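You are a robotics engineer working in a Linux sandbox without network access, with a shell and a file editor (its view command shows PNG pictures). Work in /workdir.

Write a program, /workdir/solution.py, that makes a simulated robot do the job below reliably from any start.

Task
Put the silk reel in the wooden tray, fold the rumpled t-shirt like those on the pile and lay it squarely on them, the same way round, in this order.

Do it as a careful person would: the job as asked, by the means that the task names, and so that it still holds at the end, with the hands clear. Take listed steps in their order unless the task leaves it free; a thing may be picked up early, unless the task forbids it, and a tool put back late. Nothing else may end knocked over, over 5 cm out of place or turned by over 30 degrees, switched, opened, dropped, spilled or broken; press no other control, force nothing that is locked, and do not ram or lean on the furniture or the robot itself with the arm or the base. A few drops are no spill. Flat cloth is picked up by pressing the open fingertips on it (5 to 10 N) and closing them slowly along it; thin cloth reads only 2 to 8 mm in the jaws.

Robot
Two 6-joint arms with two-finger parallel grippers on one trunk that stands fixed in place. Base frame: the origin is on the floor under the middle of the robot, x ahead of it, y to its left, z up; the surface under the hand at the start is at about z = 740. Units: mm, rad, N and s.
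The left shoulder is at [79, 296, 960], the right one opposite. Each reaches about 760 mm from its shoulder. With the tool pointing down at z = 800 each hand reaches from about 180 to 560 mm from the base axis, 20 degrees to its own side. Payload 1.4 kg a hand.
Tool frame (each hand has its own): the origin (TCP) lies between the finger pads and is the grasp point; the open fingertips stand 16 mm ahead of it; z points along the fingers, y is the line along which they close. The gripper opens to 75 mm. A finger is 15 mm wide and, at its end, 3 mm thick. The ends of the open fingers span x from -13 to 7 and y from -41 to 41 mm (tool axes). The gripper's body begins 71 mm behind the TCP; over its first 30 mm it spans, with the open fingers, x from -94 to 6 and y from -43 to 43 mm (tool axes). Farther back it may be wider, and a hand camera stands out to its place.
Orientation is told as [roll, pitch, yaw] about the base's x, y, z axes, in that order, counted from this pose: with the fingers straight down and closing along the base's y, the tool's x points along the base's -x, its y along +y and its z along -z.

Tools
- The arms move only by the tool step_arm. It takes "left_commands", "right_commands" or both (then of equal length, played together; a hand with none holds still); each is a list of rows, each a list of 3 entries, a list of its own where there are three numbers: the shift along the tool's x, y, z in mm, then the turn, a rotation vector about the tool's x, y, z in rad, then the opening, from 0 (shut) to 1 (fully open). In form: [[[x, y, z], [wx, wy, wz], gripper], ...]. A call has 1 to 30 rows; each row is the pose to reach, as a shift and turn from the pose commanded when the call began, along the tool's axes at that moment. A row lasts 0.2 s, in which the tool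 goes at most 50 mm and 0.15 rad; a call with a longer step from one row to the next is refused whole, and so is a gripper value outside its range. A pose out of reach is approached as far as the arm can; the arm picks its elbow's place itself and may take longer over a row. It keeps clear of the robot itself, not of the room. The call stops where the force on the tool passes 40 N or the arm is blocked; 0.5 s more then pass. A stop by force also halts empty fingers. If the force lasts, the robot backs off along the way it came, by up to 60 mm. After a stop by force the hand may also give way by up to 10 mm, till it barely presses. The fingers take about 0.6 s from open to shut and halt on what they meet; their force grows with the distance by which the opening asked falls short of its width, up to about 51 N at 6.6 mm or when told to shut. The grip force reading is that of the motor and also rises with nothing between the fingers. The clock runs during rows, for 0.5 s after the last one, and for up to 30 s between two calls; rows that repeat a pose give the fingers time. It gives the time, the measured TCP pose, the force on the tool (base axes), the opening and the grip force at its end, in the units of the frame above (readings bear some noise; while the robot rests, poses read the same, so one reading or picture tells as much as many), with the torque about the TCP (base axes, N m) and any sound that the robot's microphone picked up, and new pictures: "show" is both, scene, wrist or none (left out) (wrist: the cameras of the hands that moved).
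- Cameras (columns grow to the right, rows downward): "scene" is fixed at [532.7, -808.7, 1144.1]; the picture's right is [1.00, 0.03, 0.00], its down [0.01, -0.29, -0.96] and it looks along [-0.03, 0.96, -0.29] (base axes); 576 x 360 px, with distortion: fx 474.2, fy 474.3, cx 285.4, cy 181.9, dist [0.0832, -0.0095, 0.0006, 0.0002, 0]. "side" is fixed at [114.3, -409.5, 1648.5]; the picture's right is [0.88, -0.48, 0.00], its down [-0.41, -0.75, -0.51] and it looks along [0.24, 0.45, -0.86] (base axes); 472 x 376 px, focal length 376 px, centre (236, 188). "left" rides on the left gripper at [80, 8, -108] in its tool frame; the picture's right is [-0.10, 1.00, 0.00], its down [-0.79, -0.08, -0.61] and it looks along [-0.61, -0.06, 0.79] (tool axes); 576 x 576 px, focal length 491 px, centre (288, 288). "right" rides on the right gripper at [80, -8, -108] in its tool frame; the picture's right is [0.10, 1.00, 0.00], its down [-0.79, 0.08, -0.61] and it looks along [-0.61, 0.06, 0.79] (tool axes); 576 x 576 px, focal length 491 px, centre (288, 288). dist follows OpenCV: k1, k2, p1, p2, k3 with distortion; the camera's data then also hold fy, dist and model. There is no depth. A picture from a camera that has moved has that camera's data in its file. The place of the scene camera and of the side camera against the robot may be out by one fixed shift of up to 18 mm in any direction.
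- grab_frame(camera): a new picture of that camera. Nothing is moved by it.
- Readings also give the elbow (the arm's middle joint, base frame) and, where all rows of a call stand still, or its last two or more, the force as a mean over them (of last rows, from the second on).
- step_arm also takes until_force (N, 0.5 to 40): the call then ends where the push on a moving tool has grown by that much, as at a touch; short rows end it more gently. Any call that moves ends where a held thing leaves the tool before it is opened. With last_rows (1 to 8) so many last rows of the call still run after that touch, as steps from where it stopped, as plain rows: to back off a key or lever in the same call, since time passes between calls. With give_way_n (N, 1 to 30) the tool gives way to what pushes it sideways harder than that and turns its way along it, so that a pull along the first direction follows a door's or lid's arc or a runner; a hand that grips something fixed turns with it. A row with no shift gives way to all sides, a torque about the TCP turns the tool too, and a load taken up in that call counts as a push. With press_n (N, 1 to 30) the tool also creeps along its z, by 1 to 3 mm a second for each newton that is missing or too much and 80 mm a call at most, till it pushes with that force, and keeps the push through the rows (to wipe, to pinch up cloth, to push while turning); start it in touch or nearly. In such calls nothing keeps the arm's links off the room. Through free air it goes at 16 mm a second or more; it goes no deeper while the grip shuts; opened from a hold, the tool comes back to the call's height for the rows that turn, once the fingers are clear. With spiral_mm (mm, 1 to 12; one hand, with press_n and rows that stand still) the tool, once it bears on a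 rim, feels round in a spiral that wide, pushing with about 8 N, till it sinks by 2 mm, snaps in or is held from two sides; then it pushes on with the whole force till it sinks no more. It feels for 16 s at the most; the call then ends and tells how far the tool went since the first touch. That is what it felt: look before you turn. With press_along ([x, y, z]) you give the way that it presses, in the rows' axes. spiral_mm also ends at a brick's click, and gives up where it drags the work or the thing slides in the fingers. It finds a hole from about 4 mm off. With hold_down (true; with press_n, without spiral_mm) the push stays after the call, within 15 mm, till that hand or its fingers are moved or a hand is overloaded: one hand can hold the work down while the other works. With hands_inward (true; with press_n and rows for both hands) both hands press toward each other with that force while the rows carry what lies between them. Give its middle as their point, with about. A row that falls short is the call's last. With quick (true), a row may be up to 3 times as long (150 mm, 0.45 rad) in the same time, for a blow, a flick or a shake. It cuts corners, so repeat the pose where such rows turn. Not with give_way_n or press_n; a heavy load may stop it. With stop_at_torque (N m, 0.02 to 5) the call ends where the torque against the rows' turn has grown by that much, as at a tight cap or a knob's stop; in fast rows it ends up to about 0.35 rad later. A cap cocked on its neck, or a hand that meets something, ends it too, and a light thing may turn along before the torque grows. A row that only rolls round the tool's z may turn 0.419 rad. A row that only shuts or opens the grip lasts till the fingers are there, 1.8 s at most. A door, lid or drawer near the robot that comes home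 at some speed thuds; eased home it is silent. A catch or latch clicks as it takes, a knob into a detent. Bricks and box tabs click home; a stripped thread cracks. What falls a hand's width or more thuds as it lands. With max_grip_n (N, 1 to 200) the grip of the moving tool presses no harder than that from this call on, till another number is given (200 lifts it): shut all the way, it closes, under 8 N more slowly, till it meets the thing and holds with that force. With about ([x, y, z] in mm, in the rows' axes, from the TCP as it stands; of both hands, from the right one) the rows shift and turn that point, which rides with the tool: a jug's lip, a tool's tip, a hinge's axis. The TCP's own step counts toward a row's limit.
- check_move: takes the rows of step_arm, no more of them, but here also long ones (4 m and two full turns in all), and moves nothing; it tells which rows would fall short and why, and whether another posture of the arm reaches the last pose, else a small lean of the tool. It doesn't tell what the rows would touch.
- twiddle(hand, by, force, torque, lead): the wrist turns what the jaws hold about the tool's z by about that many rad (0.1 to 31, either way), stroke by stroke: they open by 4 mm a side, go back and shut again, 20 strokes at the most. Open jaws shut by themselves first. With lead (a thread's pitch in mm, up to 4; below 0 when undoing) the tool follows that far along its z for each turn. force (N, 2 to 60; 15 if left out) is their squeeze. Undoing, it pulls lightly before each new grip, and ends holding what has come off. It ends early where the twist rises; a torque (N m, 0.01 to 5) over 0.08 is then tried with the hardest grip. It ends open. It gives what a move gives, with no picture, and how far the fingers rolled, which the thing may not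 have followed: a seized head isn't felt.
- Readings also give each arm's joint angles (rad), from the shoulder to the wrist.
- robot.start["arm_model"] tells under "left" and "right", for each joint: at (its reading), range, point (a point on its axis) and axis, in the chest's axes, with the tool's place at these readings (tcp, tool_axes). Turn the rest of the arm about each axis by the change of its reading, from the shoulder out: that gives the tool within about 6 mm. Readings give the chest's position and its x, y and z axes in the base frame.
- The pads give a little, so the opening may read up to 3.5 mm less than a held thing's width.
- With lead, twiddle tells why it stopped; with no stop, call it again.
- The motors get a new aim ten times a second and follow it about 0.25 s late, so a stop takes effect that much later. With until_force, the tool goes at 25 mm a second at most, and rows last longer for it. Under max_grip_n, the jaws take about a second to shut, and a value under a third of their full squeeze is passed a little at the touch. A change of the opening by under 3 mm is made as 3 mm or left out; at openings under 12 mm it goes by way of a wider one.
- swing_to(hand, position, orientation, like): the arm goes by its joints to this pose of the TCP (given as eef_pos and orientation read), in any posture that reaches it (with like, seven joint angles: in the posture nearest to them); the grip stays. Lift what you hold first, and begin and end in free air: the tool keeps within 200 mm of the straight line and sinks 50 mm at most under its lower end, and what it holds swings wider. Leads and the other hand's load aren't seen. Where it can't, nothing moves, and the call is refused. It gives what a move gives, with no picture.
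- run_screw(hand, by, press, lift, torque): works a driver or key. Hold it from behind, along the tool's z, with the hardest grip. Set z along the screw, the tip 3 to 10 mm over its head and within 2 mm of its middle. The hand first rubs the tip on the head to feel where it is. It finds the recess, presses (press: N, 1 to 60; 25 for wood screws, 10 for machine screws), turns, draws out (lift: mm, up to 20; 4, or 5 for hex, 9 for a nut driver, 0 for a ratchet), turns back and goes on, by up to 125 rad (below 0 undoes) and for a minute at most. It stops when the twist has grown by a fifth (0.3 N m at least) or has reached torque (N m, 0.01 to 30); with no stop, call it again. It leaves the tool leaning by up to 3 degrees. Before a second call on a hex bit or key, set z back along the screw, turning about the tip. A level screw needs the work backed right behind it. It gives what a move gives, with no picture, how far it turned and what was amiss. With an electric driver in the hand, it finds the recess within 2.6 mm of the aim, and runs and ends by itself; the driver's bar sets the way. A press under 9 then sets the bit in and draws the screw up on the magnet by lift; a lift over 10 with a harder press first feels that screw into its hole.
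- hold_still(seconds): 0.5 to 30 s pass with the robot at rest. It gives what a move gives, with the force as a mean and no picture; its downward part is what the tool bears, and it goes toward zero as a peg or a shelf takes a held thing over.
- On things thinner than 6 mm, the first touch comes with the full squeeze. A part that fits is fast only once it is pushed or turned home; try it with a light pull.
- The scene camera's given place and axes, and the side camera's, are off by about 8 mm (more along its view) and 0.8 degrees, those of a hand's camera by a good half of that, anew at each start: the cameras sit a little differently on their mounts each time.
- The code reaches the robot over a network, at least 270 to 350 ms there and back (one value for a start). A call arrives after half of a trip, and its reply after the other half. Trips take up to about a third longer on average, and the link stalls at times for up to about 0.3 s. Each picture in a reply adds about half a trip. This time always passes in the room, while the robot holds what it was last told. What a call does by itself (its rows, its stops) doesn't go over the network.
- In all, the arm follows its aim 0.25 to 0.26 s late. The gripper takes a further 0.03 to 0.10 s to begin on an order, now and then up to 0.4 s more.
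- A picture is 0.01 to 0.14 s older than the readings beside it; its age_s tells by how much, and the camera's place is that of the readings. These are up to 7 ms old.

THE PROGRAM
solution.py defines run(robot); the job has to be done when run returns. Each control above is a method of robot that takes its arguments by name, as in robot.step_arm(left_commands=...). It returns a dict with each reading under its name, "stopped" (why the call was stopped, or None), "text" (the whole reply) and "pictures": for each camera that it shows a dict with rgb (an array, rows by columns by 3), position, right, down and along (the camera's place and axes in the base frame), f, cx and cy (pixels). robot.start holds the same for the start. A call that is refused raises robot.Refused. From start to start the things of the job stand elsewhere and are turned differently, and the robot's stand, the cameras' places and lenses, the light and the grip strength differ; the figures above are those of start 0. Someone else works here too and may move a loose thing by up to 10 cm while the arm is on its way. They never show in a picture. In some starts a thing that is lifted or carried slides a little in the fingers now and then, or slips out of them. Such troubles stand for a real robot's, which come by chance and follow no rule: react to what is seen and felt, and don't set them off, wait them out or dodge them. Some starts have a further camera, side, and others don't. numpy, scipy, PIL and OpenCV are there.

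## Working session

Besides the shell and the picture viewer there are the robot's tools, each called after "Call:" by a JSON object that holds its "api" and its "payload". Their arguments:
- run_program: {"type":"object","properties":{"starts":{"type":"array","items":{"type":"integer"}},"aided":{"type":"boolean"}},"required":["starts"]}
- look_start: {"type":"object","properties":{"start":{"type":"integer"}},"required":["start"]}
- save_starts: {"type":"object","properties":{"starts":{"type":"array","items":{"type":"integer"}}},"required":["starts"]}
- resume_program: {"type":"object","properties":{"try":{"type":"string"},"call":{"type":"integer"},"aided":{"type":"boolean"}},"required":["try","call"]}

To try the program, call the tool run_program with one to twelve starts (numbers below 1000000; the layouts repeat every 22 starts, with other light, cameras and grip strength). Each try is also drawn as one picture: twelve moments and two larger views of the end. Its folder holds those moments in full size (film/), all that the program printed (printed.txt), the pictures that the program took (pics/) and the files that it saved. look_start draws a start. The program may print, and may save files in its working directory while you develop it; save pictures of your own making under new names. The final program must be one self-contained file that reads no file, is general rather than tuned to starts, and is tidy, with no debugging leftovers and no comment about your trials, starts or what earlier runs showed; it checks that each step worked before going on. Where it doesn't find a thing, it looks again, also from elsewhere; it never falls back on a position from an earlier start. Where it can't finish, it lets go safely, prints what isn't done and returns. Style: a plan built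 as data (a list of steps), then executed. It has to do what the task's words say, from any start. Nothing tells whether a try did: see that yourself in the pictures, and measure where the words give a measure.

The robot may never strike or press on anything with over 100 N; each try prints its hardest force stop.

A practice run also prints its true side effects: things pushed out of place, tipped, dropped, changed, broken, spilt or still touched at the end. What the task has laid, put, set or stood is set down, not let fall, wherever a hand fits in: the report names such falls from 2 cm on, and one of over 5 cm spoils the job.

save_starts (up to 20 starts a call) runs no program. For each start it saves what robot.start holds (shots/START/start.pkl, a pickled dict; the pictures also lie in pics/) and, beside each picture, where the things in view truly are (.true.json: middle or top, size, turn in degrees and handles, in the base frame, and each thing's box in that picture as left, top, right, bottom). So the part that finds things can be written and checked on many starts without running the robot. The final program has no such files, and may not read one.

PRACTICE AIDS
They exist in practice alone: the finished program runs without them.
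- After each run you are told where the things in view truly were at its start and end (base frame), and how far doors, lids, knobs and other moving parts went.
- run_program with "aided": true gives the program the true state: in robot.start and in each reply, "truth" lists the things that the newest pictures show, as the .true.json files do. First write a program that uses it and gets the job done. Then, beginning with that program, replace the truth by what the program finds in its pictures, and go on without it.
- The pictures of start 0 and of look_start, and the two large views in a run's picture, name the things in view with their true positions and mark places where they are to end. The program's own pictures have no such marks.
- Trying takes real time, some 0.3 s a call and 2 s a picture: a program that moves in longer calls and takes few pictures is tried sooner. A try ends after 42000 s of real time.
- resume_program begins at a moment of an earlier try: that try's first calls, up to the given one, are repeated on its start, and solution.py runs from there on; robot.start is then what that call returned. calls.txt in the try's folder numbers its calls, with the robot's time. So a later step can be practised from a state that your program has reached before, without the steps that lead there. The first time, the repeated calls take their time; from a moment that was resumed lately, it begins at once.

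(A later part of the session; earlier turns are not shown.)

```bash
cd /workdir/dev && cat queue.txt && wc -l src/*.py && cat x1.py
```

```text
085_start55 C D SPLIT=5
   28 src/00_head.py
  129 src/10_geometry.py
  168 src/12_paths.py
   89 src/20_views.py
  134 src/30_calib.py
  212 src/40_rig.py
  104 src/50_map.py
  135 src/60_find.py
  113 src/70_reel.py
  110 src/80_cloth.py
  262 src/82_fold.py
   75 src/90_plan.py
 1559 total
LETTERS = 'SRABCD'
def steps(job, letters, seen=None):
    for k in letters:
        STAGE[0] = k; step = PLAN[LETTERS.index(k)]; step = step._replace(**{f: globals()[getattr(step, f).__name__] for f in ('ready', 'deed', 'done') if getattr(step, f)})
        log(k, 't', job.rig.reply['t']); ok = carry_out(job, step._replace(tries=min(step.tries, TRIES)), step.ready if seen == 'resumed' else seen); seen = step.done
        if k == 'R' and ok and 'A' in letters: STAGE[0] = 'A'; lies_face_up(job); seen = lies_face_up
        if k == 'D': final_look(job)
        if not ok: log('  FAILED'); TAP.snap('fail'); return
        keep(job, k)
TRIES = 9
def hanging(job, views, aside):
    for v in views: cv2.imwrite('h_%03d_%s.jpg' % (TAP.n, v.arm.hand[0]), v.rgb[..., ::-1])
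    log('  hanging', TAP.n, 'aside %.0f' % aside, where(job.rig), truth_in(job.hem))
def side_look(job, F, tag='v'):
    v = job.rig.look(alone('left', watching('left', F.at(25, 0), 20, wrap(F.angle + np.pi / 2 - azimuth('left', F.origin)), Look(45, 0.85, 0.85, 0.45))))['left']
    im = v.rgb[..., ::-1].copy()
    for a in range(-60, 121, 20):
        for h in (0, 20, 40, 60): cv2.circle(im, tuple(int(x) for x in v.project(at_height(F.at(a, 0), h))), 1 + (a == 0), (255, 0, 0), -1)
    cv2.imwrite('v_%03d_%s.jpg' % (TAP.n, tag), im[60:330])
    log('  side', truth_in(F), 'neck z', *[t['neck'][2] - 740 for t in TAP.thing('rumpled') if len(t['neck']) > 2])
def released(job, F):
    job.fold = F; keep(job, 'F')
def run(robot):
    try:
        job = Job(Tap(robot)); seen = None
        if robot.start['t'] > 1:
            lines = open('/workdir/dev/queue.txt').read().strip().split('\n'); open('/workdir/dev/queue.txt', 'w').write('\n'.join(lines[1:] + lines[:1]) + '\n')
            src, label, letters, code = (lines[0] + ' ').split(' ', 3); log(src, label, code); restore(job, src, label); seen = 'resumed'
        else: letters, code = PLANS.get(START, PLANS[None]); log(code)
        exec(code, globals()); steps(job, letters, seen)
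    except Exception: log(traceback.format_exc()[-600:])
_drift = drift
def drift(view, hem, side):
    r = _drift(view, hem, side); log('  drift', r); return r
_spread = spread
def spread(rig, hands, left):
    log('  spread', hands, where(rig)); _spread(rig, hands, left)
FILM = []
def side_shot(job_pile, label):
    r = TAP.grab_frame(camera='scene'); p = r['pictures']['scene']; d = np.array([*job_pile, 830]) - p['position']
    u, v = (int(c + p['f'] * (d @ p[k]) / (d @ p['along'])) for c, k in ((p['cx'], 'right'), (p['cy'], 'down')))
    im = np.pad(p['rgb'][..., ::-1], ((200, 200), (200, 200), (0, 0)))[v + 120:v + 270, u + 85:u + 315]
    im = cv2.resize(im, None, fx=2, fy=2, interpolation=cv2.INTER_CUBIC); cv2.putText(im, label, (3, 14), 0, .5, (0, 0, 255), 1); FILM.append(im)
    log('  film', label, truth_in(Frame(job_pile, 0)))
    rows = FILM + [0 * im] * (-len(FILM) % 4); cv2.imwrite('f_side.jpg', np.vstack([np.hstack(rows[i:i + 4]) for i in range(0, len(rows), 4)]))
SPLIT = False
_move = Rig.move
def _move2(rig, *stations, **k):
    P = json.load(open('/workdir/dev/layouts.json'))[str(START % 22)]['folded']['centre'][:2] if SPLIT else None
    if SPLIT and STAGE[0] == 'D' and all(abs(g.p[1] - P[1]) < 130 and g.p[2] < 950 for g in stations[0].values()) and k.get('way') is None and (len(stations) > 3 or FILM):
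        for i, s in enumerate(stations):
            _move(rig, s, **k)
            if len(stations) < 4 or i >= len(stations) - SPLIT: side_shot(P, '%d' % TAP.n)
    else: _move(rig, *stations, **k)
Rig.move = _move2
PLANS = {None: ("SRABCD", "")}
```

```bash
cd /workdir/dev && cat src/82_fold.py
```

```text
# ---------------------------------------------------------------- folding the shirt
# The shirt is hung by its right fold line and laid face down, which folds that side in. Then the other side is
# folded in, and the shoulders over to the hem. The strip's frame points to the collar; in it the left hand works
# at the lesser coordinates.

SLEEVE = np.array([(108, 165), (81, 115), (0, 0), (-82, 62), (-68, 90)], float)   # about its tip, toward the collar
CORNER = np.array([(110, 0), (0, 0), (0, 110)], float)                            # side seam and hem
SHOULDER_FOLD, HEM_FOLD = (104, 158), 61        # where the fold line ends: from the sleeve's tip, from the side seam
WIDTH, SLEEVE_TIP = 174.0, 118.0                # of the strip; how far ahead of its middle a flat sleeve ends

# The room that the strip takes, and the places of both hands (along, across, height) that are hardest to reach.
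FOOTPRINT = dotted(np.array([(200, 105), (-222, 105), (-222, -160), (-40, -160), (92, -245), (222, -57), (222, 57)]), 40)
HARDEST_AT_FIRST = [((-186, -270, 345), (186, -270, 345)), ((-186, 88, 8), (186, 88, 8)),
                    ((-200, -142, 0), (88, -230, 0)), ((-180, -142, 85), (108, -230, 85)), ((170, -80, 0, 0.1), (170, 80, 0))]
HARDEST_AT_LAST = [((330, -80, 165, 0.1), (330, 80, 165)), ((30, -78, 0), (30, 78, 0))]

# The ways of the hands. To where the shirt hangs: share of the way, height. Laying it down: across the strip, height.
SWING = ((0.03, 270), (0.15, 375), (0.3, 375), (0.45, 375), (0.6, 375), (0.8, 375), (1, 375))
LAY_DOWN = ((-275, 350), (-207, 290), (-78, 190), (30, 90), (75, 28), (88, 8))
# Folding a side in: share of the way, height as a share of the flap. Folding in half: share of the way, height, twist.
SIDE_ARC = ((0, 0), (0.15, 0.3), (0.4, 0.5), (0.62, 0.46), (0.82, 0.22), (1, 0))
HALF_ARC = ((0.2, 160, 0), (0.42, 140, 0), (0.62, 95, 0), (0.82, 55, 0.1), (0.97, 36, 0.9), (1, 24, 1))
# Onto the pile: way and height as shares of the hanging length, tilt.
PILE_ARC = ((0.02, 1.12, 0.6), (0.15, 0.92, 0.6), (0.42, 0.7, 0.55), (0.72, 0.45, 0.5), (0.95, 0.24, 0.4))

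# Carrying the folded shirt: each hand's bite at a side edge, the least width of all its layers in the jaws, the height
# of the pinched ridge, and where in the pile's frame its fold is aimed so that it settles on the pile's edge.
BITES, ALL_LAYERS, RIDGE = {"left": 33.0, "right": 28.0}, 6.7, 24.0
FOLD_AIM, FOLD_TURN = (-124.0, 14.0), -0.12
FULL_REACH = 766.0


def find_side(outline, collar):
    """The frames of the sleeve and of the hem's corner that lie flat on the right of a shirt seen with its collar ahead."""
    sleeve, miss = fit_edge(SLEEVE, outline, outline[::3], collar + np.radians(np.arange(-40, 41, 5)))
    near = outline[np.linalg.norm(outline - sleeve.at(-290, 100), axis=1) < 130]
    if miss > 6 or not len(near):
        raise Trouble("the shirt shows no flat sleeve")
    corner, miss = fit_edge(CORNER, outline, near, sleeve.angle + np.radians(np.arange(-40, 36, 5)))
    if miss > 6:
        raise Trouble("the shirt shows no flat corner")
    return sleeve, corner


def efforts(arms, frames, pairs):
    """For each frame, how hard the hands find pairs of places (along, across, height) in it; at height 0 they pinch."""
    def goal(frame, a, u, h, turn=np.pi):
        slack = (1, 1, 0.15, 0.12, 0.02) if h == 0 else (2, 2, 2, 0.8, 2)
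        return Goal(at_height(frame.at(a, u), h), wrap(frame.angle + turn), 0.1, slack)

    return sum(postures(arms, [{hand: goal(frame, *place) for hand, place in zip(HANDS, pair)} for frame in frames])[1]
               for pair in pairs)


def place_for_strip(job):
    """Where to lay the shirt and where to draw its hem to, clear of the other things and with every fold in reach."""
    others = job.others | (painted(job.tray.frame.placed(box(TRAY_SIZE))) > 0)
    frames = [Frame(middle, np.radians(angle)) for angle in range(-175, -100, 10)
              for middle in np.mgrid[440:561:20, -110:111:20].reshape(2, -1).T]
    costs = crowding(read_map(clearance(others), np.array([f.placed(FOOTPRINT) for f in frames])).min(axis=1), 30, 8)
    costs += [crowding(f.at(186, -270)[0], 220, 12) for f in frames]
    hopeful = np.argsort(costs)[:160]
    costs = costs[hopeful] + efforts(job.rig.arms, [frames[i] for i in hopeful], HARDEST_AT_FIRST)
    choices = [(costs[i], frames[hopeful[i]], a) for i in np.argsort(costs)[:50] for a in (-70, -45, -20, 5)]
    hems = [Frame(frame.at(a, 0), frame.angle) for _, frame, a in choices]
    best = np.argmin([choice[0] for choice in choices] + efforts(job.rig.arms, hems, HARDEST_AT_LAST))
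    return choices[best][1], hems[best].origin


def lies_face_up(job):
    frame = Frame(job.shirt.mean(axis=0), 0.0)
    see_shirt(job, frame, (((90, 110), (100, -140)), ((-110, 90), (-110, -130))), level=3)
    return area(job.shirt) > 80000


def turn_face_down(job):
    """Hangs the shirt by the ends of its right fold line, which smooths it, and lays it down on its front."""
    rig = job.rig
    sleeve, corner = find_side(job.shirt, 0.0)
    job.strip, job.landing = place_for_strip(job)
    strip, at_hem, at_shoulder = job.strip, corner.at(0, HEM_FOLD), sleeve.at(*SHOULDER_FOLD)
    tab = float(np.clip(TABLE_FRONT + 20 - at_hem[0], 28, 50))
    askew = np.clip((290 - corner.at(tab, HEM_FOLD)[0]) / 300, 0, 0.15)     # the wrist needs room in front of the trunk
    far = np.clip((reach("right", at_shoulder) - 600) / 80, 0, 1)           # slanting fingers need a wider bite
    spots = {"left": spot(at_hem, -corner.along, tab, 32, wrap(corner.angle - askew)),
             "right": spot(at_shoulder, sleeve.along, 9 - 3 * far, 42 + 14 * far, wrap(sleeve.angle))}
    station = {hand: taken.goal for hand, taken in pinch(rig, spots, force=9, level=3).items()}
    ends = np.array([tab - 234, 186 + 26 * far])

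    def line(frame, u, h, slack=0):
        return {hand: Goal(at_height(frame.at(a, u), h), frame.angle, 0.0, CARRY) for hand, a in zip(HANDS, ends + [slack, 0])}

    start, angle = (station["left"].p + station["right"].p)[:2] / 2, heading(station["right"].p - station["left"].p)
    swing = [line(Frame(start + (strip.at(0, -277) - start) * s ** 2 + np.sin(np.pi * s) * np.array([50, -40]),
                        angle + (strip.angle - angle) * s), 0, h, slack=10) for s, h in SWING]
    rig.move(lifted(station, 110, CARRY), *swing, speed=160, rest=3)
    check_hold(rig)
    rig.move(*(line(strip, u, h) for u, h in LAY_DOWN), speed=120)
    let_go(rig, 20.0)


def lies_face_down(job):
    see_shirt(job, job.strip, (((-160, -90), (170, 40)), ((130, -150), (-120, 50))), level=4)
    points = job.strip.of(job.shirt)
    slope, edge = np.polyfit(*np.transpose([(a, span_at(points, a)[1]) for a in range(-170, 171, 20)]), 1)
    job.strip = Frame(job.strip.at(0, edge - WIDTH / 2), job.strip.angle + np.arctan(slope))
    return 95000 < area(job.shirt) < 130000 and np.ptp(points[:, 0]) > 400


def fold_other_side(job):
    """Takes the hem's corner and the sleeve's tip, draws the sleeve straight, and turns that side over."""
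    rig, strip = job.rig, job.strip
    sleeve, corner = find_side(job.shirt, strip.angle)
    spots = {"left": spot(corner.at(18, 0), -corner.across, 10, 26, wrap(corner.angle + np.pi)),
             "right": spot(sleeve.placed(10 * unit(SLEEVE[3])), -strip.across, 12, 26, wrap(strip.angle + np.pi))}
    taken = pinch(rig, spots, force=7, level=3)
    lengthwise = strip.of(job.shirt)[:, 0]
    droop = np.clip((lengthwise.min() + lengthwise.max()) / 2 + SLEEVE_TIP - strip.of(sleeve.origin)[0], 0, 45)
    stations = [{} for _ in SIDE_ARC]
    for hand, ahead, tug, loop in (("left", 0, 0, 8), ("right", droop, 9, 18)):
        goal = taken[hand].goal
        straight = goal.p[:2] + ahead * (strip.along - 0.4 * strip.across)
        flap = -WIDTH / 2 - strip.of(straight)[1] - taken[hand].opening / 2
        for station, (share, rise) in zip(stations, SIDE_ARC):
            place = straight + (share * (2 * flap - loop + tug) - tug) * strip.across
            station[hand] = goal._replace(p=at_height(place, 16 + rise * flap), slack=CARRY)
    rig.move(*stations, speed=110)
    check_hold(rig)
    let_go(rig, 16.0, sweep=28 * strip.across)


def fit_strip(job, end, length):
    """The frame between the strip's long sides with its origin on the straight end (1 or -1), and by how much it misses."""
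    shape = np.array([(-end * length, 90), (0, 90), (0, -90), (-end * length, -90)], float)
    last = end * np.max(end * job.strip.of(job.shirt)[:, 0])
    origins = job.strip.placed(np.mgrid[-30:31:5, -30:31:5].reshape(2, -1).T + [last, 0])
    return fit_edge(shape, job.shirt, origins, job.strip.angle + np.radians(np.arange(-20, 21, 4)))


def is_a_strip(job):
    see_shirt(job, job.strip, (((-160, -40), (170, 40)), ((150, -60), (-120, 50))), level=8)
    job.hem, miss = fit_strip(job, -1, 360)
    return miss < 12 and np.ptp(job.hem.of(job.shirt)[:, 1]) < WIDTH + 45


def drift(view, hem, side):
    """How far to the left of its frame the strip's end lies, as seen past the shut fingers."""
    past_fingers = cv2.fillPoly(np.ones(view.rgb.shape[:2], np.uint8), [np.array(SHUT_FINGERS)], 0)
    shifts = np.arange(-25, 36)

    def seen(layer, u):
        band = hem.placed(np.stack(np.meshgrid(np.arange(10, 115, 3), u + shifts), axis=-1))
        return view.read(layer * past_fingers, at_height(band, 5))

    edges = sum(seen(view.colours.cloth, side + gap) * seen(view.colours.table, side - gap) for gap in (3, 6, 10, 15, 20))
    return shifts[np.argmax(edges.mean(axis=1) - 0.002 * abs(shifts - 10))]


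def fold_in_half(job):
    """Lifts the shoulders, draws the hem to where they can be laid on it, and lays them there with the collar up."""
    rig, hem = job.rig, job.hem
    points, spots = hem.of(job.shirt), {}
    yaws = {"left": wrap(hem.angle + 0.1), "right": wrap(hem.angle + np.pi)}
    for index, hand in enumerate(HANDS):
        side = span_at(points, points[:, 0].max() - 60)[index]
        a = span_at(points, side + SIDE[hand] * 16, axis=1)[1] - 18
        spots[hand] = spot(hem.at(a, span_at(points, a - 10)[index]), -SIDE[hand] * hem.across, 12, 36, yaws[hand])
    held = {hand: hem.of(taken.goal.p) for hand, taken in pinch(rig, spots, force=8, level=8).items()}
    start, middle = np.mean(list(held.values()), axis=0)

    def hold(a, h, turned_over, aside=0.0, twist=0.0):
        station = {}
        for hand, (own, u) in held.items():
            ahead, higher = (own - start) * direction(np.pi * turned_over)
            place = at_height(hem.at(a + ahead, u + aside + SIDE[hand] * 10 * min(twist + 0.4, 1)), h + higher)
            station[hand] = Goal(place, yaws[hand] + SIDE[hand] * 1.65 * twist, 0.1, (0.7, 0.7, 0.15, 0.4, 1.0))
        return station

    landing = hem.of(job.landing)[0]
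    far, end = landing + start - 81, landing + 19
    rig.move(hold(start - 4, 40, 0.1), hold(start + 0.3 * (far - start), 132, 0.25), hold(far, 165, 0.3),
             speed=100, rest=2, show="wrist")
    check_hold(rig)
    sides = span_at(points, 45)
    aside = drift(rig.views()[1], Frame(hem.at(landing, 0), hem.angle), sides[0]) + np.mean(sides) - middle
    rig.move(*(hold(far + (end - far) * share, h, 0.3 + 0.7 * share, aside * min(0.3 + share, 1), twist)
               for share, h, twist in HALF_ARC), speed=100)
    check_hold(rig)
    let_go(rig, 24.0, sweep=-42 * hem.along, apart=-12 * hem.across)
    job.strip = Frame(hem.at(end + 55, middle + aside), hem.angle)


def is_folded(job):
    see_shirt(job, job.strip, (((-70, -60), (70, 90)), ((70, -90), (-70, 60))), level=14)
    job.fold, miss = fit_strip(job, 1, 170)
    length, width = np.ptp(job.fold.of(job.shirt), axis=0)
    return miss < 12 and length < 275 and width < WIDTH + 70


def out_of_reach(place):
    """How far to the left a place has to move for the left hand to get there."""
    ahead, aside = place[:2] - shoulder("left")[:2]
    return max(-aside - np.sqrt(FULL_REACH ** 2 - ahead ** 2), 0.0)


def spread(rig, hands, left):
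    """Loosens the hands and strokes the pinched edges outward as the jaws open."""
    rig.set_jaws(hands, [18.0])
    rig.move({hand: goal._replace(p=goal.p + [*(SIDE[hand] * BITES[hand] * left), 0]) for hand, goal in rig.goals(hands).items()},
             speed=25, jaws=50.0)


def lay_on_pile(job):
    """Hangs the folded shirt by its side edges, sets its fold on the pile's near edge and lays it out from there."""
    rig, fold = job.rig, job.fold
    job.pile = locate(rig, "pile", find_pile, job.pile, PILE_HEIGHT)
    pile = job.pile.frame
    length = 152 - min(0.6 * out_of_reach(pile.at(35, 45)), 18)         # from the fold to the hands
    sides = span_at(fold.of(job.shirt), -length)
    spots = {hand: spot(fold.at(-length, u), -SIDE[hand] * fold.across, BITES[hand], 2 * BITES[hand] + 6, wrap(fold.angle + np.pi))
             for hand, u in zip(HANDS, sides)}
    taken = pinch(rig, spots, force=9, level=12, least=ALL_LAYERS)
    start = Frame(fold.at(-length, np.mean(sides)), fold.angle)
    target = Frame(pile.at(*FOLD_AIM), wrap(pile.angle) - np.pi + FOLD_TURN)
    across = {hand: start.of(taken[hand].goal.p)[1] + SIDE[hand] * 11 for hand in HANDS}
    leaves = {hand: np.append(RIDGE * fold.along, 0) @ rig.pose(hand).R for hand in HANDS}      # where the cloth leaves the jaws

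    def hold(frame, a, h, tilt=0.6, hanging=1.0):
        aside = [0, out_of_reach(frame.at(a, across["left"]))]
        return {hand: Goal(at_height(frame.at(a, across[hand]) + aside, h), wrap(frame.angle + np.pi), tilt, CARRY,
                           hanging * leaves[hand]) for hand in HANDS}

    free, end = length - RIDGE, -length - 10
    high = free + 80
    rig.move(hold(start, 30, 60, 0.3), hold(start, 80, 160, 0.4), hold(start, 110, high), speed=120, rest=1)
    check_hold(rig)
    between = Frame((start.at(110, 0) + target.at(-60, 0)) / 2, target.angle)
    rig.move(hold(between, 0, high), hold(target, 0, high), speed=150, rest=3)
    rig.move(*(hold(target, -a * free, PILE_HEIGHT + h * free, tilt) for a, h, tilt in PILE_ARC),
             hold(target, end, PILE_HEIGHT + 20, 0.3, hanging=0), speed=100)
    short = out_of_reach(target.at(end, across["left"]))
    if short > 6:                       # the right hand draws the shirt the rest of the way alone
        spread(rig, ["left"], pile.across)
        rig.move(shifted(rig.goals(["right"]), [0, -short, 0]), speed=40)
    spread(rig, ["right"] if short > 6 else HANDS, pile.across)
    let_go(rig, 50.0)


def overhang(job):
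    """By how much the cloth on the pile reaches past the pile's edges."""
    pile, level = job.pile.frame, PILE_HEIGHT + 15
    seen = TableMap(inspect(job.rig, nearer_hand(pile.origin), pile.origin, level), level)
    found = outlines(solid(seen.cloth, 4), 15000)
    if not found:
        raise Trouble("the pile is not to be seen")
    return np.max(abs(pile.of(found[0])), axis=0) - FOLDED.max(axis=0)


def lies_on_pile(job):
    return overhang(job).max() < 25
```

Call:
{"api": "resume_program", "payload": {"try": "085_start55", "call": 120, "aided": true}}

```text
start 55: the program ran to its end; ended at 332 s after 62 calls; force stops 0; side effects: none; picture: runs/087_start55/film.png
truly, at the start (base frame, mm): silk reel middle [650.0, 27.0, 761.0], turned -135.0 degrees; wooden tray top [365.0, 481.0, 744.0], turned -117.0 degrees; rumpled t-shirt middle [396.0, 198.0, 748.0], its own corners (two of the hem, then the upper outer ends) [[297.0, 333.0, 742.0], [215.0, 91.0, 742.0], [484.0, -29.0, 743.0], [415.0, 403.0, 742.0]], the middle of its top edge [570.0, 223.0, 742.0], 67% lying open; folded yellow t-shirt middle [338.0, -217.0, 771.0], turned -89.0 degrees; wooden tray middle [365.0, 481.0, 750.0], turned -117.0 degrees; folded yellow t-shirt middle [349.0, -224.0, 750.0], turned -91.0 degrees; neck disc middle [319.0, -505.0, 744.0], turned -90.0 degrees; shoulder piece middle [222.0, -505.0, 753.0], turned -77.0 degrees; form slice middle [318.0, -622.0, 753.0], turned -95.0 degrees; bun foot middle [221.0, -622.0, 754.0], turned -78.0 degrees; form slice middle [418.0, -622.0, 753.0], turned -97.0 degrees; form slice middle [315.0, -744.0, 753.0], turned -100.0 degrees
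truly, at the end (base frame, mm): silk reel middle [372.0, 488.0, 766.0], turned -80.0 degrees; wooden tray top [365.0, 481.0, 744.0], turned -117.0 degrees; rumpled t-shirt middle [330.0, -216.0, 796.0], its own corners (two of the hem, then the upper outer ends) [[412.0, -200.0, 795.0], [370.0, -237.0, 792.0], [376.0, -189.0, 799.0], [353.0, -240.0, 787.0]], the middle of its top edge [438.0, -199.0, 783.0], 27% lying open; folded yellow t-shirt middle [338.0, -217.0, 771.0], turned -89.0 degrees; wooden tray middle [365.0, 481.0, 750.0], turned -117.0 degrees; folded yellow t-shirt middle [349.0, -224.0, 750.0], turned -91.0 degrees; shoulder piece middle [222.0, -505.0, 753.0], turned -77.0 degrees; neck disc middle [319.0, -505.0, 744.0], turned -90.0 degrees; bun foot middle [221.0, -622.0, 754.0], turned -78.0 degrees
```

```bash
cd /workdir/runs/087_start55 && cat log.txt | cut -c1-260; ls
```

```text
085_start55 C SPLIT=5 
#1 swing_to real 1 t 242.3 w 74.7 74.7  
#2 swing_to real 1 t 243.4 w 74.7 74.7  
  matches 99 room 674 692 True
D t 243.4
#4 step_arm real 3 t 247.7 w 74.7 74.7  
#6 step_arm real 2 t 250.7 w 74.7 74.7  
   pile [336,-223] 2  true [338,-217,771]
#8 step_arm real 4 t 255.2 w 74.7 61.8  
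#10 step_arm real 1 t 257.6 w 74.7 61.8  
#12 step_arm real 15 t 259.4 w 74.4 61.8  
#13 step_arm real 38 t 261.5 w 74.4 61.4  
#14 step_arm real 228 t 271.4 w 9.2 8.9  
  pinch l-2 r-4 l off[18,-10,2] ang[65,-18,-5] w9.2 r off[-11,12,3] ang[56,37,3] w8.9
#16 step_arm real 69 t 274.4 w 8.9 8.9  
#18 step_arm real 75 t 278.3 w 8.9 8.5  
  hold l off[1,-5,-3] ang[57,28,-28] w8.9 r off[-12,9,0] ang[53,38,17] w8.5
#20 step_arm real 100 t 283.1 w 8.5 8.1  
#22 step_arm real 27 t 284.7 w 8.5 8.1  
#24 step_arm real 30 t 286.4 w 8.5 8.1  
#25 grab_frame real 9 t None w None None  
  film 24 sides [138,103,179,128] top 251 TRUE [[-68,21],[-87,-10],[-91,36],[-98,-12],[-45,21]]
#27 step_arm real 33 t 288.8 w 8.5 8.1  
#28 grab_frame real 11 t None w None None  
  film 27 sides [139,104,181,129] top 225 TRUE [[-35,19],[-53,-11],[-57,34],[-63,-13],[-13,19]]
#30 step_arm real 38 t 291.2 w 8.5 8.1  
#31 grab_frame real 9 t None w None None  
  film 30 sides [141,136,183,158] top 190 TRUE [[4,18],[-15,-13],[-19,33],[-26,-15],[28,19]]
#33 step_arm real 40 t 293.6 w 8.5 8.1  
#34 grab_frame real 10 t None w None None  
  film 33 sides [148,149,184,175] top 162 TRUE [[35,18],[15,-14],[10,32],[2,-17],[61,20]]
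#36 step_arm real 40 t 296.1 w 8.5 8.1  
#37 grab_frame real 9 t None w None None  
  film 36 sides [150,155,187,180] top 137 TRUE [[64,12],[31,-20],[37,26],[14,-24],[90,14]]
  spread ('left', 'right') l off[-6,-7,3] ang[-1,35,-21] w8.5 r off[1,7,0] ang[-6,21,11] w8.1
#38 step_arm real 132 t 302.5 w 18.5 18.1  
#40 step_arm real 50 t 305.4 w 50.3 50.0  
#41 grab_frame real 6 t None w None None  
  film 40 sides [190,186,186,194] top 85 TRUE [[74,17],[32,-20],[38,28],[15,-23],[100,19]]
#42 step_arm real 22 t 307.1 w 50.3 50.0  
#44 step_arm real 19 t 308.5 w 50.3 50.0  
#45 grab_frame real 8 t None w None None  
  film 44 sides [190,186,186,193] top 86 TRUE [[74,17],[32,-20],[38,28],[15,-23],[100,18]]
#47 step_arm real 21 t 310.8 w 50.3 50.0  
#48 grab_frame real 2 t None w None None  
  film 47 sides [190,186,186,194] top 85 TRUE [[74,17],[32,-20],[38,28],[15,-23],[100,18]]
#50 step_arm real 1 t 313.2 w 50.3 50.0  
#51 grab_frame real 1 t None w None None  
  film 50 sides [190,186,186,194] top 85 TRUE [[74,17],[32,-20],[38,28],[15,-23],[100,18]]
#53 step_arm real 3 t 317.7 w 75.1 75.1  
#55 step_arm real 2 t 320.8 w 75.1 75.1  
  overhang [-2,8]
#57 step_arm real 2 t 324.1 w 75.1 75.1  
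#59 step_arm real 2 t 327.1 w 75.1 75.1  
#61 step_arm real 2 t 330.5 w 75.1 75.1  
#62 grab_frame real 1 t None w None None  
  end sides [190,186,186,194] top 85 TRUE [[74,17],[32,-20],[38,28],[15,-23],[100,18]] box [[98,99],[-88,93],[-104,-92],[90,-91]] pile [0,0]
#STATE D 62
cal.pkl
calls.txt
f_side.jpg
film
film.png
log.txt
o_999_end.jpg
p_008_Dl.jpg
p_008_Dr.jpg
pics
printed.txt
rec.pkl
s_061_end.jpg
solution.py
state_D.pkl
w_999_end.jpg
```

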